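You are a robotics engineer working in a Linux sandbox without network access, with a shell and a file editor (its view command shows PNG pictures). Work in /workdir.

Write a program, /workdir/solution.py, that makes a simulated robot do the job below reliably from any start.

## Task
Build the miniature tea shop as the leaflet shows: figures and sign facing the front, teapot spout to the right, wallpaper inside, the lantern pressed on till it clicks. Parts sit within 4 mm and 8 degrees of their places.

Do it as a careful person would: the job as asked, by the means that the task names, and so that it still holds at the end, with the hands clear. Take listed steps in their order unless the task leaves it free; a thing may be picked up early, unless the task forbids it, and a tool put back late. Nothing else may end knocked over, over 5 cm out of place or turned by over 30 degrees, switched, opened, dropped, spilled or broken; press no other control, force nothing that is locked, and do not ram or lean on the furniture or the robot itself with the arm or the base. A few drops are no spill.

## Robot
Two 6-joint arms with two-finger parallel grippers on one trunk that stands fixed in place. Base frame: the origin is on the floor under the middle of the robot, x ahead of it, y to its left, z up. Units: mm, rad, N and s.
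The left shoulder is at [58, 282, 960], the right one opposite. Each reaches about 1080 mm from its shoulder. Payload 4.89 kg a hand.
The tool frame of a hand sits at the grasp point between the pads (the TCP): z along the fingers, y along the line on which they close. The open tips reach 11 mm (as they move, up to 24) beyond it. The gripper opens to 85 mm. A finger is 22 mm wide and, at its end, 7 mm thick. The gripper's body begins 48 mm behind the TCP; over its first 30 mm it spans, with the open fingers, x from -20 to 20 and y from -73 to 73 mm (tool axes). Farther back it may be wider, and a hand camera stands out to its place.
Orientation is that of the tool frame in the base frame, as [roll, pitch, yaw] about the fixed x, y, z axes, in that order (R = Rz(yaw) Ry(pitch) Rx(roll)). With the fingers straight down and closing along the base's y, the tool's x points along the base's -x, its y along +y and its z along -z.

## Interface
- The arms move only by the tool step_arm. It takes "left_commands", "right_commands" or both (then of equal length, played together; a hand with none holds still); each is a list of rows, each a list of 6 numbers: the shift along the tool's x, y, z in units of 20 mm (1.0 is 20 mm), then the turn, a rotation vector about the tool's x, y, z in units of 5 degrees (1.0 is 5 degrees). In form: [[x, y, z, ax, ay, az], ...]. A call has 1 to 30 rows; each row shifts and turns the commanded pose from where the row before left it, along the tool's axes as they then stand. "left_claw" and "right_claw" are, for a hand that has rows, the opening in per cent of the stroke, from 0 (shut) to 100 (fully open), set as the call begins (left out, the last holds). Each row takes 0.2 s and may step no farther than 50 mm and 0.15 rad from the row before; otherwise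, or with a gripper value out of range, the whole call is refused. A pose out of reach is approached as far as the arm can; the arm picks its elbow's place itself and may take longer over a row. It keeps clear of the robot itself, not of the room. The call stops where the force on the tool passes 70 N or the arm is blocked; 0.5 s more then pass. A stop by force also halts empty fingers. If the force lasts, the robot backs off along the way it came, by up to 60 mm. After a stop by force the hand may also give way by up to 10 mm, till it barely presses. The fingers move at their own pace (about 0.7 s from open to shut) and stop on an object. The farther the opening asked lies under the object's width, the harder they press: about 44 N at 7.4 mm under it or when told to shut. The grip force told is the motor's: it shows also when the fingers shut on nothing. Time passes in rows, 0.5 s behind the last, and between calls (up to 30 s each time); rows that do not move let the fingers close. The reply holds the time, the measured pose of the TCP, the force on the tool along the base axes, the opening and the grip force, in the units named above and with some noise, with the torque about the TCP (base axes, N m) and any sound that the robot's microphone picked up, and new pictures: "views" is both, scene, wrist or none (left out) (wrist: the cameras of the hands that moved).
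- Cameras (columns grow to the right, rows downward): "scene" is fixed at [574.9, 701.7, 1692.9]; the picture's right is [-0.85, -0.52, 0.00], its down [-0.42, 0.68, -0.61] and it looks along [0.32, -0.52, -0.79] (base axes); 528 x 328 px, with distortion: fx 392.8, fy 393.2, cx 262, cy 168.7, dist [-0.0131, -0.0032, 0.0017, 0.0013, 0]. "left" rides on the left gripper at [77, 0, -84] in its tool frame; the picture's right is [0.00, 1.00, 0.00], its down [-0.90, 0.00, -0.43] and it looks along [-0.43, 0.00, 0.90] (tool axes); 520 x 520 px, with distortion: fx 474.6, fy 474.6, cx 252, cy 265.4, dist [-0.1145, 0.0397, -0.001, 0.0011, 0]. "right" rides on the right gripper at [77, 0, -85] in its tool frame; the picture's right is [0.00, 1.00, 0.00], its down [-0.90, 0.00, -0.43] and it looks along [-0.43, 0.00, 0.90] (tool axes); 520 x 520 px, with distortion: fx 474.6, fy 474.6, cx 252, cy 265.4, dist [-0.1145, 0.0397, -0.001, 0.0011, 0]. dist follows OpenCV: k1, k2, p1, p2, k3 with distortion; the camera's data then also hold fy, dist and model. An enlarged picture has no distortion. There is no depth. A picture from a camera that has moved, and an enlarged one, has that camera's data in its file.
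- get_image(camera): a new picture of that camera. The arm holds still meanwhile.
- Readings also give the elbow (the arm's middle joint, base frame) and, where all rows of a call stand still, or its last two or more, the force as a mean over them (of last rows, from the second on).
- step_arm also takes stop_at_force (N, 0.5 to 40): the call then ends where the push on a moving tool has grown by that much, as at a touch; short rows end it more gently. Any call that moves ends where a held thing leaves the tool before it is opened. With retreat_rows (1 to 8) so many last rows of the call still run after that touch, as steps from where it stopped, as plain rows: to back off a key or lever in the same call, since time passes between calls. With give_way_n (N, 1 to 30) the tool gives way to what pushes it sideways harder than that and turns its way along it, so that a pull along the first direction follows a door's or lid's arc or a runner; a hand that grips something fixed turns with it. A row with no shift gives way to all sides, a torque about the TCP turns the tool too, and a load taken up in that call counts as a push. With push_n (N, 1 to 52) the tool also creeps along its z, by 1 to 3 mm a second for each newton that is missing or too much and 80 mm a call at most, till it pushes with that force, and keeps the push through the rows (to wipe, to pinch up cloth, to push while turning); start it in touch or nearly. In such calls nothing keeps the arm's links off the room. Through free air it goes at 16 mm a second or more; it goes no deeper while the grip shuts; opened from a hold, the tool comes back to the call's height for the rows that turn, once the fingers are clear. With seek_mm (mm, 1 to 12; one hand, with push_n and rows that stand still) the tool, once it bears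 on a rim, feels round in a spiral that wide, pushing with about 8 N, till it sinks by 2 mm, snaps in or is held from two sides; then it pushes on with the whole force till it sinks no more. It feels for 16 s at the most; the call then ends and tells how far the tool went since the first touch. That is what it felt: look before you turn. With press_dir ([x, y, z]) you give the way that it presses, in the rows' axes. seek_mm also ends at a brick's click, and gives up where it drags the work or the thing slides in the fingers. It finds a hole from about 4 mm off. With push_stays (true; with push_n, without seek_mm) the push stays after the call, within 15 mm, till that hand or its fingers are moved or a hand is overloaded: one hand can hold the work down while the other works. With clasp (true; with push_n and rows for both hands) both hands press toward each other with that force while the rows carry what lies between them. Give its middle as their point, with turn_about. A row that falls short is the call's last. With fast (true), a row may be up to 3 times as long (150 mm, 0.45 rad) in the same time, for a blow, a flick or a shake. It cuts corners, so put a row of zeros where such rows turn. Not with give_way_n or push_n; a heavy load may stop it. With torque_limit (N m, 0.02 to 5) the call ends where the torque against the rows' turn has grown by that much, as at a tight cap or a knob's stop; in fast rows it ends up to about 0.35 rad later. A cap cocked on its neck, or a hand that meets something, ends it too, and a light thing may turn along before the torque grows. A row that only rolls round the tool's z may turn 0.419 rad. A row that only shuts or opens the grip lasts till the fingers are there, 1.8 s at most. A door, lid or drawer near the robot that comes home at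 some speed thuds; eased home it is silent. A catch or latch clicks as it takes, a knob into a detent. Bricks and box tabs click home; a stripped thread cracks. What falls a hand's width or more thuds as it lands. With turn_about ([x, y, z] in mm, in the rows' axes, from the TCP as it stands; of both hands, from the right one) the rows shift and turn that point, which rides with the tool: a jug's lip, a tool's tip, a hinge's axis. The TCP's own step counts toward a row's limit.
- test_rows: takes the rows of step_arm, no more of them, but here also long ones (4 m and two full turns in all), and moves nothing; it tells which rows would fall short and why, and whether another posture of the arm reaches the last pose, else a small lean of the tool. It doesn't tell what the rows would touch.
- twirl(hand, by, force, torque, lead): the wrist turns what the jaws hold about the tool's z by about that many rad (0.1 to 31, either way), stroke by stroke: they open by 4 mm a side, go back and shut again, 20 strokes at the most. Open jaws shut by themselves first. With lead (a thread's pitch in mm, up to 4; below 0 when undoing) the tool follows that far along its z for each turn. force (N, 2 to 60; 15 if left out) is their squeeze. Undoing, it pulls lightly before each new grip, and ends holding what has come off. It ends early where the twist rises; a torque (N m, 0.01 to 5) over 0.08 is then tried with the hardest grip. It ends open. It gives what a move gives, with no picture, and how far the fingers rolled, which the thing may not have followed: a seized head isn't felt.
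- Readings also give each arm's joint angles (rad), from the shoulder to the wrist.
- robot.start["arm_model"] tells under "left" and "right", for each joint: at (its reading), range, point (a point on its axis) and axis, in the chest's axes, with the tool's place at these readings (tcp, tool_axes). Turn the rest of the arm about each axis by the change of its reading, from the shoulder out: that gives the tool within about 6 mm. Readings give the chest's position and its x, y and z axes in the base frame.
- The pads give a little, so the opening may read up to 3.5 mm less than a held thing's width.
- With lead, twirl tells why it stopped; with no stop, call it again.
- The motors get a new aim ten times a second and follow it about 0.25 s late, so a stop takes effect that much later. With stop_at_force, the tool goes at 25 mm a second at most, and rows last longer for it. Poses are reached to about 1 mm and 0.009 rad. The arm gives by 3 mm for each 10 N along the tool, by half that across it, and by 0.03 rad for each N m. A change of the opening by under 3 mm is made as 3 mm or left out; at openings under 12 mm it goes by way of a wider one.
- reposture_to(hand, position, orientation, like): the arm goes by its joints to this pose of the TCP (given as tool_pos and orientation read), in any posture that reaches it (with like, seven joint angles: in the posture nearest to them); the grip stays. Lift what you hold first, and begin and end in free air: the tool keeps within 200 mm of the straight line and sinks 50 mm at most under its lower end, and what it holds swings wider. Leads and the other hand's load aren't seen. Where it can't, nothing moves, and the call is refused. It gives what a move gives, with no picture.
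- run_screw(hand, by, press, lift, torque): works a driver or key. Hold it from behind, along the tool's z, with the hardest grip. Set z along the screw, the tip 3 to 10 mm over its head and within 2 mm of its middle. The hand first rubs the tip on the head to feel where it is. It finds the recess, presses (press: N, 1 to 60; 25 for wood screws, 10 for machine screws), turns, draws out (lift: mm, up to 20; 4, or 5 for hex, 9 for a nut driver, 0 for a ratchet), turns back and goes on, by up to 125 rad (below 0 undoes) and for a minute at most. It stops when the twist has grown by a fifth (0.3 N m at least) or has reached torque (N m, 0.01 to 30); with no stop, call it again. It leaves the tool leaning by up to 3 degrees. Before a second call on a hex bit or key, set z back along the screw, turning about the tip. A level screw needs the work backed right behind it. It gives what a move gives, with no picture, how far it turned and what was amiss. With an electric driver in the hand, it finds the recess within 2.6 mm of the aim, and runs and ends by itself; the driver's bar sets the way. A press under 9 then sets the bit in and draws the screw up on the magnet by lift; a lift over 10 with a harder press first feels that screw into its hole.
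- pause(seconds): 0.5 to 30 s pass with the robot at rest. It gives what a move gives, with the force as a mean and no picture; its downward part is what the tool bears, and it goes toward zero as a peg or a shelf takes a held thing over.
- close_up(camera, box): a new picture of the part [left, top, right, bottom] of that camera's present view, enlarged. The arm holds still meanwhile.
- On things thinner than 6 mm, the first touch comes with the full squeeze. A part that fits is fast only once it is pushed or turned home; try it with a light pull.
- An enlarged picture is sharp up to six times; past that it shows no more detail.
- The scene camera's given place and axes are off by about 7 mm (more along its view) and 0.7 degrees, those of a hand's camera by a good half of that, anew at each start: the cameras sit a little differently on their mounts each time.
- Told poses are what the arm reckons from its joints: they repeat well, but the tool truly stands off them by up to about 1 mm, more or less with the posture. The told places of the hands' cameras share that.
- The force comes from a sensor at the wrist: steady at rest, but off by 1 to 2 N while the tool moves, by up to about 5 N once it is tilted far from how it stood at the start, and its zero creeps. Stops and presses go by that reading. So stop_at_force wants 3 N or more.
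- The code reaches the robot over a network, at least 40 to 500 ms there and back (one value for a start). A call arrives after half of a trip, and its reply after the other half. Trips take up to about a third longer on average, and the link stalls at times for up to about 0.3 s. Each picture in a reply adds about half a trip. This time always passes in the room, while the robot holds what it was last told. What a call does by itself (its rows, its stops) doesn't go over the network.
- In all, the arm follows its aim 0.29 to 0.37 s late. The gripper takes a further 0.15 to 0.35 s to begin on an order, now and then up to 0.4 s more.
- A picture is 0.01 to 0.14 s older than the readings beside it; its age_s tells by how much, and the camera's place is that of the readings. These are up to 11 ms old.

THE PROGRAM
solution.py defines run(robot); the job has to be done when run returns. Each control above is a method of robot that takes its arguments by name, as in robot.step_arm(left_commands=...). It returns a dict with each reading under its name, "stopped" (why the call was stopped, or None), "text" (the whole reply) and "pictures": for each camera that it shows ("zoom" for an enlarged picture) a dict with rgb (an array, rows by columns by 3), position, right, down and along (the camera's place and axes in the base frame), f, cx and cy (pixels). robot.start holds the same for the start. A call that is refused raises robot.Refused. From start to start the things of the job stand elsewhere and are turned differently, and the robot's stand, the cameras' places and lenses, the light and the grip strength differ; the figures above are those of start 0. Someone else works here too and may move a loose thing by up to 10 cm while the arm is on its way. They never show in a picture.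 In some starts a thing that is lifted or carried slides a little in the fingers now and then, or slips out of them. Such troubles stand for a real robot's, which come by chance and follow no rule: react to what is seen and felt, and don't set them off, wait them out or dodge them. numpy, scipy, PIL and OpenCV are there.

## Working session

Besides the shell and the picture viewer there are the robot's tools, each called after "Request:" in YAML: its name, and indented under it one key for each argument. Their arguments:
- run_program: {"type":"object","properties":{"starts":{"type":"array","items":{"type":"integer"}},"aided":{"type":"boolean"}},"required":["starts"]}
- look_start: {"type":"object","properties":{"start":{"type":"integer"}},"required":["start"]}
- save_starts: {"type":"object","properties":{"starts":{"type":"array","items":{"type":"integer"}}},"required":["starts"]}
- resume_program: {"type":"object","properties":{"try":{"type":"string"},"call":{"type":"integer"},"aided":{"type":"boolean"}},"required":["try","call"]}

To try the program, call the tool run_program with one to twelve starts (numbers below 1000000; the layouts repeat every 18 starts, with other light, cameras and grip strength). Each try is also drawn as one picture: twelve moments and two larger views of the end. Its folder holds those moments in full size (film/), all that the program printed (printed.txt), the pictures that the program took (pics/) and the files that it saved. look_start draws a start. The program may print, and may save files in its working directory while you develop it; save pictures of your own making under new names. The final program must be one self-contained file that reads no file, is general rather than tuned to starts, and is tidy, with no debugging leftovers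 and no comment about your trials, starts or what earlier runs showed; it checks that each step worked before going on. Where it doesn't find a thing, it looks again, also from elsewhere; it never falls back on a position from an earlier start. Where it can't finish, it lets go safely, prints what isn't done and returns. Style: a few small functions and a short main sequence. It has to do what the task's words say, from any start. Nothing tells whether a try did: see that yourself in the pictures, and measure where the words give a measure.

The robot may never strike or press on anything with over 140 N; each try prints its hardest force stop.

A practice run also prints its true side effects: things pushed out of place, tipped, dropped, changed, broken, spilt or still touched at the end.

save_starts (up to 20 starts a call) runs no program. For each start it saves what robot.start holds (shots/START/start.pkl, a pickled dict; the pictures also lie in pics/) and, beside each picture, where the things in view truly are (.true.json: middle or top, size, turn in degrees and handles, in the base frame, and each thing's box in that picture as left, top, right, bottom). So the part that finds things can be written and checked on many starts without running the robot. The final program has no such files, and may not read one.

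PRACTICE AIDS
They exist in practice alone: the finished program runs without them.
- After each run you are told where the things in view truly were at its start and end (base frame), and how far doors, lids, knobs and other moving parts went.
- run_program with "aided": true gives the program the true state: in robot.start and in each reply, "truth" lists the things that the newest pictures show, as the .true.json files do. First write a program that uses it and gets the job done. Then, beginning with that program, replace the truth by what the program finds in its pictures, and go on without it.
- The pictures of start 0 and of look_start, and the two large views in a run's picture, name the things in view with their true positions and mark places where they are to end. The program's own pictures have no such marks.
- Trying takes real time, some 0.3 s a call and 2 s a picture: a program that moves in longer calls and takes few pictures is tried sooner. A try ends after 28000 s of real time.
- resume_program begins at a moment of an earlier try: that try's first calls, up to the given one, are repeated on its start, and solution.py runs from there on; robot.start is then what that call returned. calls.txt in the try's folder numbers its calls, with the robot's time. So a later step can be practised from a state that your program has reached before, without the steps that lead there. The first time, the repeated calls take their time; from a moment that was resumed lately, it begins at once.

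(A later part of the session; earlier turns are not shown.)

```bash
cd /workdir; sed -n 450,886p src/50_shop.py
```

```text
            if not sits(thing.kind, thing.local, meant):
                thing.lose(thing.at)
                raise Trouble(f'the {thing.kind} does not sit right')
            thing.local = meant

    def carry(self, thing, plan, step=None):
        """Moves a thing by a plan, to a spot on the table or into a step's seat."""
        support, load = step and self.support(step), None
        seat = inv(support.at) @ plan.goal if step else plan.goal
        self.seize(thing, plan)
        try:
            load = self.take(thing, plan)
            self.deliver(load, plan, plan.goal, *((support, step.engage, step.berth) if step else ()))
        except Trouble:
            if still_holds(plan) and load:
                self.put_back(load, plan)
            else:
                thing.lose(plan.arm.tool @ inv(plan.grip))
                self.let_go(plan)
            raise
        self.let_go(plan)
        thing.local, thing.base = seat, support
        self.confirm(thing, plan.arm)

    # ---- making room and getting within reach

    def free_places(self, thing, keep_off):
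        """Places on the table with room for the thing and the fingers, each with a cost."""
        taken, places = [footprint(other) for other in self.others(thing)] + list(keep_off), []
        yaws = [yaw_of(thing.at), *range(0, SYMMETRY[thing.kind], 45)]
        shapes = [footprint(Thing(thing.kind, place(yaw=yaw))) for yaw in yaws]
        widened = [[outline_of(shape, margin=margin) for margin in (10, 16, 24, 32)] for shape in shapes]
        radius, low, high = np.linalg.norm(widened[0][-1], axis=1).max(), self.table.min(0), self.table.max(0)
        for spot in np.float32(list(product(np.arange(low[0], high[0], 15), np.arange(low[1], high[1], 15)))):
            gaps = [distance_to(other, spot) for other in taken]
            if distance_to(self.table, spot) > -12 or min(gaps) < 25:
                continue
            around = [other for other, gap in zip(taken, gaps) if gap < radius]
            for yaw, shape, wider in zip(yaws, shapes, widened):
                room = sum(not any(overlap(outline + spot, other) for other in around) for outline in wider)
                if room and max(distance_to(self.table, spot + corner / 2) for corner in shape[::len(shape) // 4]) < 5:
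                    cost = np.linalg.norm(spot - thing.at[:2, 3]) / 300 + 0.1 * (yaw != yaws[0]) - 0.4 * room
                    places.append((cost, place(*spot, TABLE, yaw)))
        return places

    def leads_on(self, thing, terrain):
        """Whether a thing can be taken from its place to its seat in one grip."""
        step = next(step for step in self.undone(STEPS) if step.kind == thing.kind)
        plan = best_plan(self.arms, thing, self.support(step).at @ step.seat, terrain, terrain, step.rise)
        return plan and plan.cost < ROUGH

    def relay_plan(self, thing, step=None, keep_off=()):
        """A plan that puts a thing on a free spot, with a step one from where it can go to its seat; or None."""
        before, after = Terrain(self.others()), Terrain(self.others(thing))
        seat, arms = step and self.support(step).at @ step.seat, [self.nearest_arm(thing.at[:2, 3])]
        if step:
            arms.append(min(self.arms, key=lambda arm: reach_cost(arm, thing.kind, seat)))

        def handiness(entry):
            return entry[0] + max(0, max(np.linalg.norm(arm.base - entry[1][:2, 3]) for arm in arms) - 860) / 40

        for _, goal in sorted(self.free_places(thing, keep_off), key=handiness)[:400:3]:
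            plan = best_plan(self.arms, thing, goal, before, after)
            if plan and (not step or self.leads_on(Thing(thing.kind, plan.goal), after)):
                return plan
        return None

    def relay(self, thing, step=None, keep_off=()):
        """Puts a thing on a free spot. If it is hemmed in, it is freed for the next try."""
        plan = self.relay_plan(thing, step, keep_off)
        if not plan:
            self.free_one([thing])
            raise Trouble(f'there was no room to move the {thing.kind}')
        self.carry(thing, plan)

    def rests(self, thing, terrain):
        """Groups of places where a fallen thing could be put down, the upright first; and if they are in the rack."""
        kind, taken = thing.kind, [footprint(other) for other in self.others(thing)]

        def unhandiness(spot):
            room = min(90, 70 - distance_to(self.table, spot), *(distance_to(other, spot) for other in taken))
            arm = self.nearest_arm(self.rack.at[:2, 3] if kind in SLOTS else spot)
            return (max(0, np.linalg.norm(arm.base - spot) - 760) / 50 + np.linalg.norm(spot - thing.middle[:2]) / 400
                    - room / 25)

        grid = np.array(list(product(*(np.arange(*ends, 25) for ends in AREA))))
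        spots = sorted((spot for spot in grid if distance_to(self.table, spot) < -15), key=unhandiness)[:12]
        attitudes = [(place(), range(0, 360, 30))] + list(product(LYING, ([90], [270], [0], [180])))
        for racked, (attitude, yaws) in product((True, False), attitudes):
            if racked and kind in SLOTS and abs(attitude[2, 1]) < 0.5:
                stands = [self.rack.at @ place(x, y, 0, yaw) for x, y in SLOTS[kind] for yaw in yaws if yaw in ALONG]
            elif not racked and (kind not in SLOTS or lean_of(attitude)):
                stands = [place(*spot, TABLE, yaw) for spot in spots for yaw in yaws]
            else:
                continue
            goals = np.reshape(stands, (-1, 4, 4)) @ resting(kind, attitude)
            yield raised(goals[terrain.depths(goals, cage(kind))[2] < 1], -RACK_SLOT * racked), racked

    def rescue_plan(self, thing):
        """The first of the fewest moves that stand a fallen thing up: a plan, and a step if it goes into the rack."""
        def cheapest(goals, racked):
            step = Step(thing.kind, None, RACK_SLOT, on='rack') if racked else None
            plans = [(turning_plan(options, goals, terrain), cost, first) for options, cost, first in starts]
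            return min(((place(8) @ plan.goal, cost + plan.cost - 2 * racked, first or (plan, step))
                        for plan, cost, first in plans if plan), key=lambda route: route[1], default=None)

        terrain, routes = Terrain(self.others(thing)), [(thing.at, 0, None)]
        (stands, racked), *rests = self.rests(thing, terrain)
        handy = [at for at in stands if racked and self.leads_on(Thing(thing.kind, at), terrain)]
        while any(routes):
            starts = [(pickups(self.arms, Thing(thing.kind, at), terrain), *way) for at, *way in filter(None, routes)]
            done = cheapest(handy, racked) or cheapest(stands, racked)
            if done:
                return done[2]
            routes = [cheapest(*rest) for rest in rests]
            rests = [rest for rest, route in zip(rests, routes) if not route]
        return None

    def stand_up(self):
        """Sets upright what has fallen, beginning with the uppermost thing that the fingers can get at."""
        for _ in range(TRIES):
            fallen = sorted((thing for thing in self.loose() if thing.fallen), key=lambda thing: -thing.middle[2])
            if not fallen:
                return
            self.free_one(fallen)
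        raise Trouble('not all that has fallen stays upright')

    def free_one(self, things):
        """Moves the first of the things that any grip can take. If there is none, it works toward the first."""
        for thing in things:
            rescue = self.rescue_plan(thing)
            if rescue:
                return self.carry(thing, *rescue)
        thing = things[0]
        push = shoving_plan(self.arms, thing, self.others(thing))
        if push and thing.fallen or not self.make_room(thing, thing.at):  # a push might topple what stands
            if not push:
                raise Trouble(f'there is no way to get at the {thing.kind}')
            self.shove(thing, *push)

    def looming(self, thing, at, spared):
        """The uncovered parts that rise more steeply than at 45 degrees from a thing's place, the steepest first."""
        middle, ground, slopes = apply(at, middle_of(thing.kind)), apply(at, corners_of(thing.kind))[:, 2].min(), {}
        for other in self.others(thing, self.floor, self.rack, *spared):
            spots = apply(other.at, skin(other.kind, 130)[0])
            top, cover = spots[:, 2].max(), Terrain(self.others(other)).heights(spots)[0].max()
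            if other.base is not self.rack and cover < top + 3:
                slopes[other] = (top - ground) / max(distance_to(footprint(other), middle), 10)
        return sorted((other for other in slopes if slopes[other] > 1), key=slopes.get, reverse=True)

    def make_room(self, thing, at, spared=()):
        """Takes a part away from beside a thing's place, even out of the shop. Tells whether it could."""
        for other in self.looming(thing, at, spared):
            self.fitted = {step: part for step, part in self.fitted.items() if part is not other}
            if other.kind in SUNK and any(sign.base is self.rack for sign in self.loose('sign')):
                self.move_rack()
            rescue = self.rescue_plan(other)
            if rescue:
                self.carry(other, *rescue)
                if thing.fallen:  # it may have leant on that part
                    self.trace(thing, rescue[0].arm)
                return True
        return False

    def shove(self, thing, arm, start, shift):
        """Pushes a thing with the shut finger tips to where it can be picked up."""
        self.park(self.partner(arm))
        self.travel(arm, raised(start, 30), opening=0)
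        if not arm.go(start, step=5, stop_at_force=5):
            arm.go(shift @ start, step=5, stop_at_force=5)
            thing.at = shift @ thing.at
        self.trace(thing, arm)

    def drawing_plan(self, slab, handles, goal):
        """The handle nearest to the slab's middle that a hand can take, and the plan for that."""
        before, after, move = Terrain(self.others()), Terrain([]), goal @ inv(slab.at)
        for handle in sorted(handles, key=lambda thing: np.linalg.norm((thing.at - slab.at)[:2, 3])):
            plan = best_plan(self.arms, handle, move @ handle.at, before, after, any_way_round=False)
            if plan and plan.cost < ROUGH:
                return handle, plan
        raise Trouble(f'there is no grip to draw the {slab.kind} by')

    def clear_way(self, slab, goal):
        """Takes the loose parts out of a slab's way, and looks whether anything has been moved meanwhile."""
        def obstacles():
            return [thing for thing in self.loose() if not thing.base and overlap(footprint(thing), lane)]

        start, lane = slab.at, swept(slab, goal, 10)
        if not obstacles():
            return
        for thing in obstacles():
            self.orient(thing)
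            self.relay(thing, keep_off=[lane])
        self.take_stock()
        if obstacles() or footprint_shift(slab, start) > 12:
            raise Trouble(f'the way for the {slab.kind} is not as planned')

    def slide(self, slab, handles, goal):
        """Clears the way, then draws the floor or the rack over the table by something fixed in it."""
        if footprint_shift(slab, goal) < 8:
            return
        self.clear_way(slab, goal)
        handle, plan = self.drawing_plan(slab, handles, goal)
        self.seize(handle, plan)
        arm, start = plan.arm, plan.arm.tool
        arm.follow([at @ inv(slab.at) @ arm.aim for at in stages(slab.at, goal, 30)[1:]], stop_at_force=25)
        slab.at = upright(arm.tool @ inv(start) @ slab.at, slab.at[2, 3])
        self.let_go(plan)
        self.study(slab)
        if footprint_shift(slab, goal) > 15:
            raise Trouble(f'the {slab.kind} did not come along')

    def wall_cost(self, rack, floor):
        """How hard it is to take the loose walls between the rack and the floor, with those at these places."""
        slots = [wall.local if wall.base is self.rack else place(*SLOTS[wall.kind][-1], -RACK_SLOT)
                 for wall in self.loose('long wall', 'short wall')]
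        return sum(min(60, 3 * reach_cost(self.left, step.kind, rack @ slot, floor @ step.seat))
                   for step, slot in zip(self.undone(WALLS), slots))

    def floor_goal(self):
        """The place for the floor that has the open seats within reach, with the least to be cleared away."""
        seats = [step.seat for step in self.undone(FURNISHINGS + [LAMP])]
        effort = 1 if self.loose('counter') else 30  # the counter covers the best handle
        loose = [(footprint(thing), 4 if thing.kind == 'awning' else 1) for thing in self.loose() if not thing.base]
        drawn = place(-110) @ self.rack.at
        rack, rack_lane = footprint(self.rack), swept(self.rack, drawn, 5)
        gap = min(6, min(distance_to(a, corner) for a, b in permutations([rack, footprint(self.floor)])
                         for corner in b) - 1)
        best = (np.inf, self.floor.at)
        for x, y, turn in product(range(0, -221, -10), range(-120, 121, 15), (0, -14, 14, -28, 28)):
            moved, stays = Thing('floor', place(x, y) @ self.floor.at @ place(yaw=turn)), x == y == turn == 0
            shape, lane = footprint(moved), swept(self.floor, moved.at, 10)
            if not stays and (overlap(swept(self.floor, moved.at, gap), rack)
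                              or lane[:, 0].min() < self.table[:, 0].min() - 10):
                continue
            cost = 3 * overlap(shape, rack_lane) + (not stays) * (
                effort + np.hypot(x, y) / 300 + abs(turn) / 30 + sum(n for other, n in loose if overlap(other, lane)))
            for seat in seats:
                beyond = np.linalg.norm(self.right.base - (moved.at @ seat)[:2, 3]) - 890
                cost += min(1.5, (max(beyond, 0) / 130) ** 2)
            if cost < best[0]:
                cost += self.wall_cost(drawn, moved.at) + 3 * reach_cost(self.left, 'awning', moved.at @ AWNING.seat)
            if cost < best[0]:
                best = (cost, moved.at)
        return best[1]

    def rack_goal(self):
        """The place for the rack that has the walls within reach."""
        best = (np.inf, self.rack.at)
        for x, y in product(range(0, -171, -10), range(-30, 91, 15)):
            goal, stays = place(x, y) @ self.rack.at, x == y == 0
            if not stays and overlap(swept(self.rack, goal, 5), footprint(self.floor)):
                continue
            blocked = any(overlap(swept(self.rack, goal, 10), footprint(thing)) for thing in self.loose('awning'))
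            cost = (not stays) * (1 + np.hypot(x, y) / 300 + 3 * blocked)
            cost += self.wall_cost(goal, self.floor.at)
            if cost < best[0]:
                best = (cost, goal)
        return best[1]

    # ---- the steps

    def fetch_floor(self):
        keyed = [thing for thing in self.fitted.values() if thing.kind in BOXES]
        self.slide(self.floor, [self.floor] + keyed, self.floor_goal())

    def move_rack(self, goal=None):
        self.slide(self.rack, self.loose('sign'), self.rack_goal() if goal is None else goal)

    def return_rack(self, home):
        if footprint_shift(self.rack, home) > 20:
            self.move_rack(home)

    def direct_plan(self, thing, step):
        after = Terrain(self.others(thing))
        plan = best_plan(self.arms, thing, self.support(step).at @ step.seat,
                         after if lean_of(thing.at) > 2 else Terrain(self.others()), after, step.rise)
        return plan if plan and plan.cost < ROUGH else None

    def bring_within_reach(self, thing, step):
        seated = Thing(thing.kind, self.support(step).at @ step.seat)
        earlier = [self.fitted.get(other) for other in STEPS[:STEPS.index(step)]]
        if not self.leads_on(seated, Terrain(self.others(thing))) and self.make_room(thing, seated.at, earlier):
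            raise Trouble(f'there was no room to fit the {thing.kind}')
        if thing.base is not self.rack:
            return self.relay(thing, step)
        self.move_rack()
        change_of_slot = not self.direct_plan(thing, step) and self.rescue_plan(thing)
        if change_of_slot:
            self.carry(thing, *change_of_slot)

    def install(self, step):
        thing, support = self.loose(step.kind)[0], self.support(step)
        self.orient(thing)
        if not (thing.base is support and sits(thing.kind, thing.local, step.seat)):
            if not self.direct_plan(thing, step):
                self.bring_within_reach(thing, step)
            plan = self.direct_plan(thing, step)
            if not plan:
                raise Trouble(f'there is no grip that brings the {thing.kind} to its seat')
            for arm in self.arms:
                arm.heard.clear()
            self.carry(thing, plan, step)
        if step.kind == 'lantern':
            self.press_lantern(thing)
            self.join_lamp()
        else:
            thing.local = step.seat  # whichever way round the awning went on, its front is now the shop's
            self.fitted[step] = thing

    def build_up_to(self, last):
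        """Does a step, and before it any earlier one that has come undone."""
        for step in self.undone(STEPS[:STEPS.index(last) + 1]):
            self.install(step)

    def complete(self, last):
        self.build_up_to(last)
        self.check_shop()

    def finish(self, rack_home):
        """The rack has to be back before it gives up the sign, which is its handle."""
        self.build_up_to(AWNING)
        self.return_rack(rack_home)
        self.complete(SIGN)

    def press_lantern(self, lantern):
        """Presses on the lantern's cap with the shut finger tips, harder and harder, till it clicks."""
        cap = apply(lantern.at, (0, 0, 28))
        poses = np.array([hand_pose(*cap, yaw, tilt) @ place(-9 * np.sign(tilt), 0, -tip_reach(0))
                          for tilt in TILTS for yaw in range(0, 360, 20)])
        costs = [Terrain(self.others()).costs(arm, raised(poses, 4), (0,)) + np.arange(len(poses)) / 30
                 for arm in self.arms]
        side, index = np.unravel_index(np.argmin(costs), np.shape(costs))
        arm, pose = self.arms[side], poses[index]
        self.park(self.partner(arm))
        self.travel(arm, raised(pose, 30), opening=0)
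        arm.go(raised(pose, -3), step=3, stop_at_force=5)
        for force in (15, 25, 35, 45, 52):
            if not self.clicked:
                arm.press(force)
        arm.lift(HOVER, step=10)
        if not self.clicked:
            raise Trouble('the lantern did not click')

    @property
    def clicked(self):
        return any(word in sound for arm in self.arms for sound in arm.heard for word in ('snap', 'click'))

    def join_lamp(self):
        """From the click on, the lantern and its post count as one thing."""
        self.things = [thing for thing in self.things if thing.kind not in ('lamp post', 'lantern')]
        self.things.append(Thing('lamp', LAMP.seat, self.floor))
        self.fitted = {step: thing for step, thing in self.fitted.items() if thing in self.things}

    def withdraw(self):
        """Takes the hands up from the work and aside; one may have to wait for the other."""
        for arm in self.arms:
            if arm.tool[2, 3] < TABLE + 200:
                arm.lift(HOVER, step=15)
        for arm in self.arms * 2:
            with suppress(Trouble):
                self.park(arm)

    def attempt(self, action, *arguments):
        """Does one part of the job; after a mishap it looks the table over and begins that part again."""
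        for tries_left in reversed(range(TRIES)):
            try:
                if tries_left < TRIES - 1 and self.table is not None:
                    self.review()
                return action(*arguments)
            except Trouble as trouble:
                print(f'Mishap: {trouble}.')
                self.withdraw()
                if not tries_left:
                    raise


def holds(plan):
    return plan.width - 4.5 < plan.arm.opening < plan.width + 3


def still_holds(plan):
    plan.arm.send([STILL])
    return holds(plan)


def pull_free(arm, load):
    """Lifts a load a little. If it is so heavy that its support must hang on it, it is set back and straightened."""
    level = hand_pose(*arm.coordinates(arm.aim)[:5])
    foot = place(*((arm.aim - level) @ load.held)[:3, 3]) @ level @ load.held
    for start in [arm.aim] + [foot @ place(roll=roll) @ inv(load.held) for roll in (0, 2, -2)]:
        if arm.follow(arm.path([arm.aim, start, backed(start, 16)], 4)):
            raise Trouble(f'the {load.thing.kind} slipped out of the fingers')
        if arm.tare - arm.reading('force')[2] < 3.8:
            return
        arm.go(start, step=4)
    raise Trouble(f'the {load.thing.kind} is jammed')


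def leeway(kind):
    """How a fitted part may have moved: the long wall leans in its slot, a figure turns on its peg."""
    if kind == 'long wall':
        return 3, 0, 0, 3, 0, 0
    return 3, 3, 0, 0, 0, 12 if kind in ROLLING else 4 * (SYMMETRY[kind] > 0)


def sits(kind, at, meant, shift=3.0, angle=5.0):
    """Whether a thing's foot is within the shift, and its turn and lean are within the angle, of what is meant."""
    off, foot = inv(meant) @ at, foot_of(kind)
    turn = wrap(yaw_of(off), SYMMETRY[kind]) if SYMMETRY[kind] else 0
    off = off @ place(yaw=turn - yaw_of(off))
    return np.linalg.norm(apply(off, foot) - foot, axis=1).max() < shift and max(abs(turn), lean_of(off)) < angle


def build(shop):
    shop.attempt(shop.survey)
    shop.attempt(shop.fetch_floor)
    for step in FURNISHINGS:
        shop.attempt(shop.build_up_to, step)
    shop.attempt(shop.complete, LAMP)
    shop.attempt(shop.take_stock)
    rack_home = shop.rack.at
    shop.attempt(shop.move_rack)
    for step in WALLS:
        shop.attempt(shop.build_up_to, step)
    shop.attempt(shop.return_rack, rack_home)
    shop.attempt(shop.build_up_to, AWNING)
    shop.attempt(shop.finish, rack_home)


def run(robot):
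    shop = Workshop(robot)
    try:
        build(shop)
    except Trouble as trouble:
        print(f'Stopped: {trouble}. Not fitted: {", ".join(thing.kind for thing in shop.loose())}.')
    shop.withdraw()
```

```bash
cd /workdir; cat src/30_arm.py src/40_plan.py src/45_rescue.py
```

```text
# ---------------------------------------------------------------- arms

DOWN = place(pitch=180)
SHOULDER = np.array([60.0, 420.0, 960.0])  # where the left arm's first two axes meet
STROKE = 85.0
STILL = [0.0] * 6


def hand_pose(x, y, z, yaw, tilt, roll=0.0):
    """Fingers down and camera toward -x, then tilted about the closing line (tips toward +x), then turned."""
    return place(x, y, z, yaw, -tilt, roll) @ DOWN


def posture(side, poses):
    """For tool poses: the spare reach, the wrist's bend, the last joint's angle, the bearing, and the joints.

    These are the points where the arm's middle line bends, from the wrist back to the elbow.
    """
    mirror = np.array([1, side, 1])
    axes = poses[:, :3, :3] * mirror * mirror[:, None]
    wrist = poses[:, :3, 3] * mirror - SHOULDER - 242 * axes[:, :, 2]
    bearing = np.arctan2(wrist[:, 1], wrist[:, 0]) + np.arcsin(134 / np.hypot(wrist[:, 0], wrist[:, 1]).clip(134))
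    ahead = np.c_[np.cos(bearing), np.sin(bearing), 0 * bearing]
    link = np.cross(axes[:, :, 2], np.cross((0, 0, 1), ahead))
    bend = np.linalg.norm(link, axis=1)
    link /= bend[:, None]
    end = wrist - 100 * link
    roll = np.arctan2(-(link * axes[:, :, 1]).sum(1), -(link * axes[:, :, 0]).sum(1))
    forearm = (end * ahead).sum(1) + 1j * end[:, 2]  # its end, outward and upward in the arm's plane
    span = np.abs(forearm)
    elbow = 425 * forearm / span * np.exp(1j * np.arccos(((span ** 2 + 425 ** 2 - 392 ** 2) / 850 / span).clip(-1, 1)))
    joints = [wrist, end] + [np.c_[point.real[:, None] * ahead[:, :2], point.imag] for point in (forearm, elbow)]
    return 817 - span, bend, roll, bearing, (np.stack(joints, 1) + SHOULDER) * mirror


def underside(side, poses):
    """For tool poses: points on the lower side of the wrist and the forearm."""
    joints = posture(side, poses)[-1]
    line = np.vstack([np.linspace(joints[:, i], joints[:, i + 1], count) for i, count in enumerate((4, 5, 12))])
    shell = np.vstack([(0, 0, -60)] + [ring(radius, z, count=10) for radius, z in ((18, -57), (34, -48), (46, -32))])
    return (line.swapaxes(0, 1)[:, :, None] + shell).reshape(len(poses), -1, 3)


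class Arm:
    def __init__(self, robot, name):
        self.robot, self.name, self.side = robot, name, 1 if name == 'left' else -1
        self.eye, self.reply, self.base = Eye(), robot.start, SHOULDER[:2] * (1, self.side)
        self.aim, self.heard, self.tare = self.tool, [], 0.0
        self.swing = 640.0  # how far to its side the forearm may go, since the table may stand by a wall

    def reading(self, name):
        return np.array(self.reply[f'{self.name}_{name}'], float)

    @property
    def tool(self):
        roll, pitch, yaw = np.degrees(self.reading('orientation'))
        return place(*self.reading('tool_pos'), yaw, pitch, roll)

    @property
    def opening(self):
        return float(self.reading('opening'))

    def distance(self, pose):
        return np.linalg.norm((self.tool - pose)[:3, 3])

    def reaches(self, poses, spare, roll_limit):
        reach, bend, roll, _, joints = posture(self.side, poses)
        return ((reach > spare) & (reach < 600) & (bend > 0.35) & (np.abs(roll) < roll_limit)
                & (joints[:, 2, 1] * self.side < self.swing) & (joints[:, 2, 2] > TABLE + 115))

    def send(self, rows, opening=None, **options):
        """Plays the rows. Returns why they were stopped, or None."""
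        if opening is not None:
            options[f'{self.name}_claw'] = float(np.clip(100 * opening / STROKE, 0, 100))
        for first in range(0, len(rows), 30):
            try:
                self.reply = self.robot.step_arm(**{f'{self.name}_commands': rows[first:first + 30]}, **options)
            except self.robot.Refused as refusal:
                self.aim = self.tool
                raise Trouble(f'a move of the {self.name} hand was refused ({refusal})') from refusal
            self.heard += [line for line in self.reply['text'].splitlines() if 'heard' in line]
            if self.reply['stopped']:
                break
        return self.reply['stopped']

    def follow(self, poses, **options):
        poses = [self.aim] + list(poses)
        rows = [(untwist(inv(a) @ b) / (20, 20, 20, 5, 5, 5)).tolist() for a, b in zip(poses, poses[1:])]
        stopped = self.send(rows + [STILL], **options)
        astray = self.distance(poses[-1]) > 5 or np.linalg.norm(untwist(inv(self.tool) @ poses[-1])[3:]) > 1
        self.aim = self.tool if stopped or astray else poses[-1]
        return stopped

    def coordinates(self, pose):
        """The arguments of hand_pose, with the yaw counted as far round as the last joint has to turn."""
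        roll, pitch, yaw = Rotation.from_matrix((pose @ DOWN)[:3, :3]).as_euler('xyz', degrees=True)
        _, _, last, bearing, _ = posture(self.side, pose[None])
        about = self.side * np.degrees(last + bearing)[0]
        return np.r_[pose[:3, 3], about + wrap(yaw - about), -pitch, roll]

    def path(self, corners, step):
        """Poses along straight lines between poses, drawn in toward the shoulder where the reach ends."""
        corners, poses = [self.coordinates(corner) for corner in corners], []
        for a, b in zip(corners, corners[1:]):
            count = int(max(np.linalg.norm((b - a)[:3]) / step, np.linalg.norm((b - a)[3:]) / 7)) + 1
            poses += [hand_pose(*point) for point in np.linspace(a, b, count + 1)[1:]]
        poses = np.array(poses)
        for _ in range(3):
            inward = self.base - poses[:, :2, 3]
            lack = (3 - posture(self.side, poses)[0]).clip(0)
            poses[:, :2, 3] += inward * (lack / np.linalg.norm(inward, axis=1))[:, None]
        return poses

    def go(self, goal, step=30.0, **options):
        return self.follow(self.path([self.aim, goal], step), **options)

    def settle(self, goal, points=((0, 0, 0),), tolerance=0.6, tries=3):
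        """Nudges the hand until the points, given in the tool's frame, are as near as that to where they belong."""
        for _ in range(tries):
            if np.linalg.norm(apply(self.tool, points) - apply(goal, points), axis=1).max() < tolerance:
                break
            self.aim = goal @ twist(0.6 * untwist(inv(goal) @ self.tool))
            self.go(goal)

    def lift(self, height, **options):
        return self.go(backed(self.aim, height), **options)

    def press(self, force, **options):
        """Pushes straight down."""
        self.send([STILL] * 4, push_n=force, press_dir=(-self.aim[2, :3]).tolist(), **options)
        self.aim = self.tool

    def grip(self, opening):
        self.send([STILL] * 3, opening)

    def look(self):
        picture = self.robot.get_image(camera=self.name)['pictures'][self.name]
        return View(picture, self.eye, self.tool, self.opening)


# ---------------------------------------------------------------- planning

HOVER = 60.0  # how far over a grip or a seat the hand stops to look
ROOM = ((200, 1400), (-900, 1000))  # the part of the room that the height map covers
CAMERA, SIGHT = np.array([77, 0, -84.5]), np.array([-0.43, 0, 0.903])  # in the tool's frame
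TILTS = (0, 12, -12, 20, -20, 28, -28, 35, -35, -38, 42, -42)


@dataclass
class Hold:
    """A way to hold a thing: its width there, the pads' contact in it, and how far from the tips that lies."""
    width: float
    z: float
    depth: float
    yaws: tuple = tuple(range(0, 360, 5))
    spots: tuple = ((0, 0),)
    lowest: float = 2.5  # the least height of the pads
    cost: float = 0.0


ALONG, ACROSS = (0, 180), (90, 270)  # yaws at which the fingers close along a thing's y, and along its x


def near(yaws, spread):
    return tuple((yaw + turn) % 360 for turn in sorted(range(-spread, spread + 1, 10), key=abs) for yaw in yaws)


def head_holds(z):
    return [Hold(36, z, 8, near(ACROSS, 20)), Hold(36, z, 8, near(ACROSS, 50), cost=1)]


ROUGH = 6  # the cost of a hold that serves only to bring a thing nearer
BY_A_PEG = Hold(8, 36, 6, spots=((-38, 0), (38, 0)), lowest=32.5, cost=ROUGH)
HOLDS = {
    'urn': [Hold(30, 30, 12)], 'cat': head_holds(38), 'rabbit': head_holds(38), 'frog': head_holds(37),
    'dresser': [Hold(52, 58, 14, ACROSS), Hold(24, 58, 14, ALONG)],
    'counter': [Hold(32, 26, 8, ALONG, tuple((x, 0) for x in (0, -30, 30, -36, 36, -42, 42))), BY_A_PEG],
    'cake': [Hold(26, 10, 7)], 'stool': [Hold(26, 10, 7)], 'table': [Hold(44, 32, 8)],
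    'teapot': [Hold(24, 10, 7, near(ALONG, 10)), Hold(24, 10, 7, near(ALONG, 40), cost=1)],
    'plant pot': [Hold(32, 20, 8)], 'lamp post': [Hold(17, 65, 10)], 'bush': [Hold(34, 9, 6)],
    'lantern': [Hold(28, 11, 7)], 'lamp': [Hold(28, 77, 7)], 'sign': [Hold(5, 32, 14, ALONG)],
    'long wall': [Hold(8, 104, 19, ALONG, tuple((x, 0) for x in range(-40, 41, 20)))],
    'short wall': [Hold(8, 110, 19, ALONG), Hold(8, 120, 14, ALONG, cost=2.5)],
    'awning': [Hold(52, 6, 4.5, ALONG, lowest=2)],
    'floor': [Hold(8, 6, 4.5, ALONG, ((0, 6),), 2), Hold(40, 6, 4.5, ACROSS, ((0, 6),), 2, cost=0.3)]}


@dataclass
class Plan:
    """Who takes a thing how, and where it goes; grip is the tool's place in the thing's frame."""
    cost: float
    arm: Arm
    width: float
    grip: np.ndarray
    goal: np.ndarray
    endwise: bool = False

    def away(self, pose, distance):
        """A tool's place drawn away from the thing: upward, or if endwise along the fingers."""
        return pose @ place(z=-distance) if self.endwise else backed(pose, distance)


@lru_cache(None)
def grips(kind):
    """For each hold of a kind: its width, and the tool's places in the thing's frame with their costs."""
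    result = []
    for hold in HOLDS[kind]:
        tip, poses, costs = tip_reach(hold.width), [], []
        for spot, yaw, tilt in product(hold.spots, hold.yaws, TILTS):
            pose = hand_pose(*spot, hold.z, yaw, tilt) @ place(-np.clip(tilt / 5, -6, 6), 0, hold.depth - tip)
            poses.append(raised(pose, max(0, hold.lowest - apply(pose, [(-11, 0, tip), (11, 0, tip)])[:, 2].min())))
            costs.append(hold.cost + abs(spot[0]) / 60 + (tilt / 32) ** 2 + 0.3 * (tilt > 0))
        result.append((hold.width, np.array(poses), np.array(costs)))
    return result


def crust(xs, ys, zs, step):
    """Points on the faces of a box."""
    grid = np.array(list(product(*(np.linspace(*ends, int(abs(ends[1] - ends[0]) / step) + 2)
                                   for ends in (xs, ys, zs)))))
    return grid[np.isin(grid[:, 0], xs) | np.isin(grid[:, 2], zs[1:])]


@lru_cache(None)
def hand_points(opening):
    """Points on the fingers, the gripper, its camera and the wrist, in the tool's frame."""
    half, tip = opening / 2, tip_reach(opening)
    finger = np.vstack([crust((-11, 11), (half, half + 7), (tip - 37, tip), 6),
                        crust((-7, 7), (half + 10, half + 13), (tip - 37, tip - 6), 7),
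                        crust((-14, 14), (half, half + 32), (tip - 52, tip - 41), 8),
                        crust((-14, 14), (half + 24, half + 44), (-78, tip - 56), 9)])
    return np.vstack([finger, finger * (1, -1, 1), crust((-20, 20), (-40, 40), (-100, -48), 10),
                      crust((-54, -29), (-18, 18), (-122, -85), 10), crust((62, 100), (-24, 24), (-119, -83), 10),
                      *(ring(radius, z, count=20) for radius, z in ((40, -103), (42, -135), (48, -170), (75, -242)))])


def footprint(thing):
    return outline_of(apply(thing.at, corners_of(thing.kind))[:, :2])


def foot_of(kind):
    """The ends of a thing's foot, or its middle if it is round."""
    half = 0 if SYMMETRY[kind] == 0 else corners_of(kind)[:, 0].max()
    return np.array([(-half, 0, 0), (half, 0, 0)])


def footprint_shift(thing, goal):
    """How far a thing's corners are from where they would be at the goal."""
    return np.linalg.norm(apply(thing.at, corners_of(thing.kind)) - apply(goal, corners_of(thing.kind)), axis=1).max()


def stages(start, goal, count):
    """Level places from start to goal."""
    turn = wrap(yaw_of(goal) - yaw_of(start))
    return [place(*part * (goal - start)[:2, 3]) @ start @ place(yaw=part * turn) for part in np.linspace(0, 1, count)]


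def swept(slab, goal, margin):
    return outline_of(*(footprint(Thing(slab.kind, at)) for at in stages(slab.at, goal, 4)), margin=margin)


def outline_of(*polygons, margin=0.0):
    """The convex outline around the polygons."""
    points = np.vstack(polygons)[:, None] + ring(margin, 0, count=12 if margin else 1)[:, :2]
    return cv2.convexHull(points.reshape(-1, 2).astype(np.float32))[:, 0]


def overlap(a, b):
    return cv2.intersectConvexConvex(a, b)[0] > 0


def distance_to(polygon, point):
    """Negative inside."""
    return -cv2.pointPolygonTest(polygon, (float(point[0]), float(point[1])), True)


@lru_cache(None)
def cage(kind):
    """Points on the edges of the box round a kind of thing."""
    ends = np.array([corners_of(kind).min(0), corners_of(kind).max(0)])
    grid = np.array(list(product(*(np.linspace(a, b, int((b - a) / 8) + 2) for a, b in ends.T))))
    return grid[(grid[:, None] == ends).sum((1, 2)) >= 2]


class Terrain:
    """The height of what stands on the table, widened by several margins.

    If wary, it allows for a loose part anywhere, and for a leaflet that stands well forward.
    """
    MARGINS = (1, 2, 4, 14)

    def __init__(self, things, wary=False):
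        self.corner = np.array(ROOM)[:, 0]
        heights = np.full(np.ptp(ROOM, axis=1)[::-1], TABLE, np.float32)
        heights += (2.5 * (np.arange(*ROOM[0]) - (1040 if wary else 1115))).clip(0, 280)  # the leaflet
        bodies = [apply(thing.at, piece.points) for thing in things for piece in thing.pieces if not piece.normal]
        for points in sorted(bodies, key=lambda points: points[:, 2].max()):
            hull = cv2.convexHull(np.round((points[:, :2] - self.corner) * 16).astype(np.int32))
            cv2.fillConvexPoly(heights, hull, float(points[:, 2].max()), shift=4)
        heights = heights.clip(TABLE + 75 * wary)
        self.maps = [cv2.dilate(heights, cv2.getStructuringElement(cv2.MORPH_ELLIPSE, (2 * margin + 1,) * 2))
                     for margin in self.MARGINS]

    def heights(self, spots):
        x, y = (np.clip(spots[..., i] - low + 0.5, 0, high - low - 1).astype(int) for i, (low, high) in enumerate(ROOM))
        return np.array([heights[y, x] for heights in self.maps])

    def depths(self, poses, points, arm=None):
        """For each margin and pose: how deep the points, or the arm that bears them, dip into the terrain."""
        if len(poses) > BATCH:
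            return np.hstack([self.depths(batch, points, arm) for batch in batches(poses)])
        spots = points @ poses[:, :3, :3].transpose(0, 2, 1) + poses[:, None, :3, 3]
        depths = (self.heights(spots) - spots[..., 2]).max(2)
        if arm:
            spots = underside(arm.side, poses)
            depths = np.maximum(depths, (self.heights(spots)[-1] - spots[..., 2]).max(1))
        return depths

    def costs(self, arm, poses, openings, rise=HOVER):
        """The cost of each tool pose: infinite where the arm does not reach or the hand has no room."""
        costs = np.full(len(poses), np.inf)
        able = arm.reaches(poses, 3, 3.01) & arm.reaches(raised(poses, rise), 3, 3.01)
        if able.any():
            tight = self.depths(poses[able], np.vstack([hand_points(opening) for opening in openings]), arm) > -1
            spare, _, roll, _, _ = posture(arm.side, raised(poses[able], rise))
            strain = (30 - spare).clip(0) / 40 + (8 - spare).clip(0) + 15 * (np.abs(roll) - 2.9).clip(0)
            costs[able] = np.where(tight[0], np.inf, 1.5 * tight[1] + 0.7 * tight[2] + strain)
        return costs


def best_plan(arms, thing, goal, before, after, rise=HOVER, any_way_round=True):
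    """The cheapest way to take a thing from its place to the goal in one grip, or None."""
    plans, symmetry = [], SYMMETRY[thing.kind] if any_way_round else 360
    for arm, (width, poses, costs) in product(arms, grips(thing.kind)):
        taking = costs + before.costs(arm, thing.at @ poses, (width + 12,))
        if np.isinf(taking).all():
            continue
        goals = [goal, goal @ place(yaw=180)] if symmetry == 180 else [goal]
        for end in goals:
            putting = after.costs(arm, end @ poses, (width, width + 8), rise)
            partners = np.arange(len(poses))
            if symmetry == 0:
                alike = np.abs(poses[:, None, 2] - poses[None, :, 2]).max(2) < 1e-6
                partners = np.where(alike, putting, np.inf).argmin(1)
                putting = np.where(alike, putting, np.inf).min(1)
            best = np.argmin(taking + putting)
            plans.append(Plan((taking + putting)[best], arm, width, poses[best],
                              end @ poses[partners[best]] @ inv(poses[best])))
    return min((plan for plan in plans if plan.cost < np.inf), key=lambda plan: plan.cost, default=None)


def reach_cost(arm, kind, *places):
    """The cost of the best grip that serves at and over all these places of a thing, by the arm's reach alone."""
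    best = np.inf
    for _, poses, costs in grips(kind):
        able = [arm.reaches(raised(at @ poses, rise), 18, 2.8) for at in places for rise in (0, HOVER)]
        best = min(best, costs[np.all(able, 0)].min(initial=np.inf))
    return best


def viewing_distance(kind):
    return 150 + 2 * np.linalg.norm(np.ptp(corners_of(kind), axis=0)) ** 0.85


def viewpoint(arm, target, distance, yaws, tilts, terrain):
    """The first pose with these tilts and yaws from which the arm's camera looks at the target, or None."""
    aim = place(*-(CAMERA + distance * SIGHT))
    poses = np.array([hand_pose(*target, yaw, tilt) @ aim for tilt in tilts for yaw in yaws])
    able = arm.reaches(poses, 15, 2.92) & (terrain.depths(poses, hand_points(60), arm)[-1] < -15)
    return poses[able.argmax()] if able.any() else None


# ---------------------------------------------------------------- picking up what has fallen

BOXES = {'dresser': (52, 24, 73), 'counter': (110, 30, 31), 'long wall': (260, 8, 126), 'short wall': (68, 8, 126),
         'sign': (90, 5, 44), 'awning': (276, 52, 10)}
SLOTS = {'long wall': [(0, 60)], 'short wall': [(-60, 60), (0, 60), (60, 60), (-70, 0), (70, 0)],
         'sign': [(-70, 0), (70, 0), (0, 60), (0, -60)]}
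SECOND_HOLDS = {'table': [(28, 5)], 'lamp post': [(11, 45)], 'lamp': [(11, 45)],
                'rabbit': [(30, 9)], 'cat': [(30, 9)], 'frog': [(30, 9)]}
LYING = (place(pitch=90), place(pitch=-90), place(roll=90), place(roll=-90))


@lru_cache(None)
def free_grips(kind):
    """Like grips, but from all round the thing."""
    pairs = [(width, [(0, 0, z)], [place(yaw=yaw) for yaw in range(0, 180, 10)], list(product((0, -7, 7), (7, 3.5))))
             for width, z in [(HOLDS[kind][0].width, HOLDS[kind][0].z)] + SECOND_HOLDS.get(kind, [])]
    if kind in BOXES:
        pairs, size = [], np.array(BOXES[kind])
        for axis, frame in enumerate((place(yaw=90), place(), place(roll=90))):
            offsets = (size / 2 - 14).clip(0) * (np.arange(3) != axis)
            spots = sorted(set(product(*np.outer(offsets, (-1, 0, 1)) + [[0], [0], [size[2] / 2]])))
            if size[axis] < 75:
                pairs.append((size[axis], spots, [frame], [(0, z) for z in (14, 9, *np.arange(6, -11, -0.8))]))
    result = []
    for width, spots, frames, tips in pairs:
        turns = np.array([frame @ hand_pose(0, 0, 0, yaw, tilt) for frame in frames for yaw in ALONG
                          for tilt in range(0, 360, 15)])
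        poses = np.vstack([place(*spot) @ turns @ place(x, 0, z - tip_reach(width)) for spot in spots for x, z in tips])
        costs = [np.linalg.norm(spot - middle_of(kind)) / 100 + abs(x) / 10 for spot in spots for x, _ in tips]
        costs = np.repeat(costs, len(turns)) + np.hstack([contact_costs(kind, few, width) for few in batches(poses)])
        result.append((width, poses[costs < np.inf], costs[costs < np.inf]))
    return result


def contact_costs(kind, poses, width):
    """The less of a thing the pads touch the higher; infinite where it would meet another part of the hand."""
    points, _, _, area = skin(kind, 6000)
    x, y, z = ((points - poses[:, None, :3, 3]) @ poses[:, :3, :3]).transpose(2, 0, 1)
    behind = tip_reach(width) - z
    inside = (np.abs(x) < 11) & (behind > 0)
    touched = area * np.minimum(*((inside & (side * y > width / 2 - 1.5)).sum(1) for side in (-1, 1)))
    clash = (behind > np.where(np.abs(x) < 24, 45, 90)) & (np.abs(x) < 105) | inside & (np.abs(y) > width / 2 + 1.5)
    return np.where(clash.any(1) | (touched < 12), np.inf, 80 / touched.clip(1))


def slant_costs(poses):
    """The hand should point down, with its camera on the upper side and its pads upright."""
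    camera, roll, down = poses[:, 2, 0], poses[:, 2, 1], -poses[:, 2, 2]
    costs = np.where(camera > 0, 2, 4) * camera ** 2 + 4 * roll ** 2
    return np.where(down > 0.1, costs + 20 * (0.45 - down).clip(0), np.inf)


def endwise_costs(terrain, arm, poses, openings):
    return np.max([terrain.costs(arm, poses @ place(z=-back), openings, HOVER - back)
                   for back in (0, HOVER / 2, HOVER)], 0)


def pickups(arms, thing, terrain):
    """For each arm and width: the grips that it has room for on a fallen thing, and their costs."""
    result = []
    for arm, (width, poses, costs) in product(arms, free_grips(thing.kind)):
        costs = costs + slant_costs(thing.at @ poses)
        able = costs < np.inf
        costs[able] += endwise_costs(terrain, arm, thing.at @ poses[able], (width, width + 12))
        result.append((arm, width, poses[costs < np.inf], costs[costs < np.inf]))
    return result


def turning_plan(options, goals, terrain):
    """The cheapest way to put a thing at one of the goals, which have the same side up, by the pickups; or None."""
    plans = []
    for arm, width, poses, costs in options if len(goals) else []:
        costs = costs + slant_costs(goals[0] @ poses) + 199 * np.abs((goals[0] @ poses)[:, 2, 1])
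        chosen = [i for i in np.argsort(costs)[:40] if costs[i] < 20]
        for rank, goal in enumerate(goals if chosen else []):
            total = costs[chosen] + endwise_costs(terrain, arm, goal @ poses[chosen], (width, width + 8))
            plans.append(Plan(total.min() + rank / len(goals), arm, width, poses[chosen][total.argmin()], goal, True))
    return min((plan for plan in plans if plan.cost < np.inf), key=lambda plan: plan.cost, default=None)


def shoves(thing, frame, terrain):
    """The hand's places behind a thing to push it along the frame's x, and the shifts that it has room for."""
    turns = np.array([hand_pose(0, 0, 0, yaw, tilt) @ place(z=-tip_reach(0))
                      for yaw in range(0, 360, 15) for tilt in TILTS])
    turns[:, 2, 3] += 2 + 11 * np.abs(turns[:, 2, 0])
    x, y, z = apply(inv(frame) @ thing.at, skin(thing.kind, 6000)[0]).T
    rear = x[np.abs(y) < 8].min()
    height = max(TABLE, z[(np.abs(y) < 8) & (x < rear + 4)].min())
    shifts = np.array([frame @ place(distance) @ inv(frame) for distance in range(0, 211, 10)])
    depths, ahead = terrain.depths(shifts @ thing.at, cage(thing.kind))[0], (shifts @ frame)[:, 0, 3]
    free = (depths < max(depths[0], 0) + 2) & (ahead >= min(ahead[0], AREA[0][0] + 120))
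    return frame @ place(rear - 22, 0, height) @ turns, shifts[np.cumprod(free) > 0]


def shoving_plan(arms, thing, others):
    """The arm, its place to begin at and the shift that push a thing toward where it can be picked up; or None."""
    before, terrain, best = Terrain(others + [thing]), Terrain(others), (np.inf, None)
    x, y, _ = thing.at[:3, np.abs(thing.at[2, :3]).argmin()]
    for bearing in range(0, 360, 30):
        starts, shifts = shoves(thing, place(*thing.middle[:2], 0, bearing + np.degrees(np.arctan2(y, x))), terrain)
        costs = [[before.costs(arm, starts, (0,)) for arm in arms]]
        costs += [[terrain.costs(arm, shift @ starts, (0,)) for arm in arms] for shift in shifts[1:]]
        costs = np.maximum.accumulate(costs) + slant_costs(starts)
        farthest = np.isfinite(costs).any((1, 2)).sum() - 1
        for aim in range(3, len(shifts), 2) if farthest > 1 else []:
            end = min(aim, farthest)
            cost = costs[end].min() + aim / 10 + aim - end
            if cost < best[0]:
                options = pickups(arms, Thing(thing.kind, shifts[aim] @ thing.at), terrain)
                cost += min(costs.min(initial=np.inf) for *_, costs in options)
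            if cost < best[0]:
                side, start = np.unravel_index(costs[end].argmin(), costs[end].shape)
                best = (cost, (arms[side], starts[start], shifts[end]))
    return best[1]


def resting(kind, attitude):
    """A thing in that attitude, set on the origin."""
    corners = apply(attitude, corners_of(kind))
    return place(*-(corners.min(0) + corners.max(0))[:2] / 2, -corners[:, 2].min()) @ attitude
```

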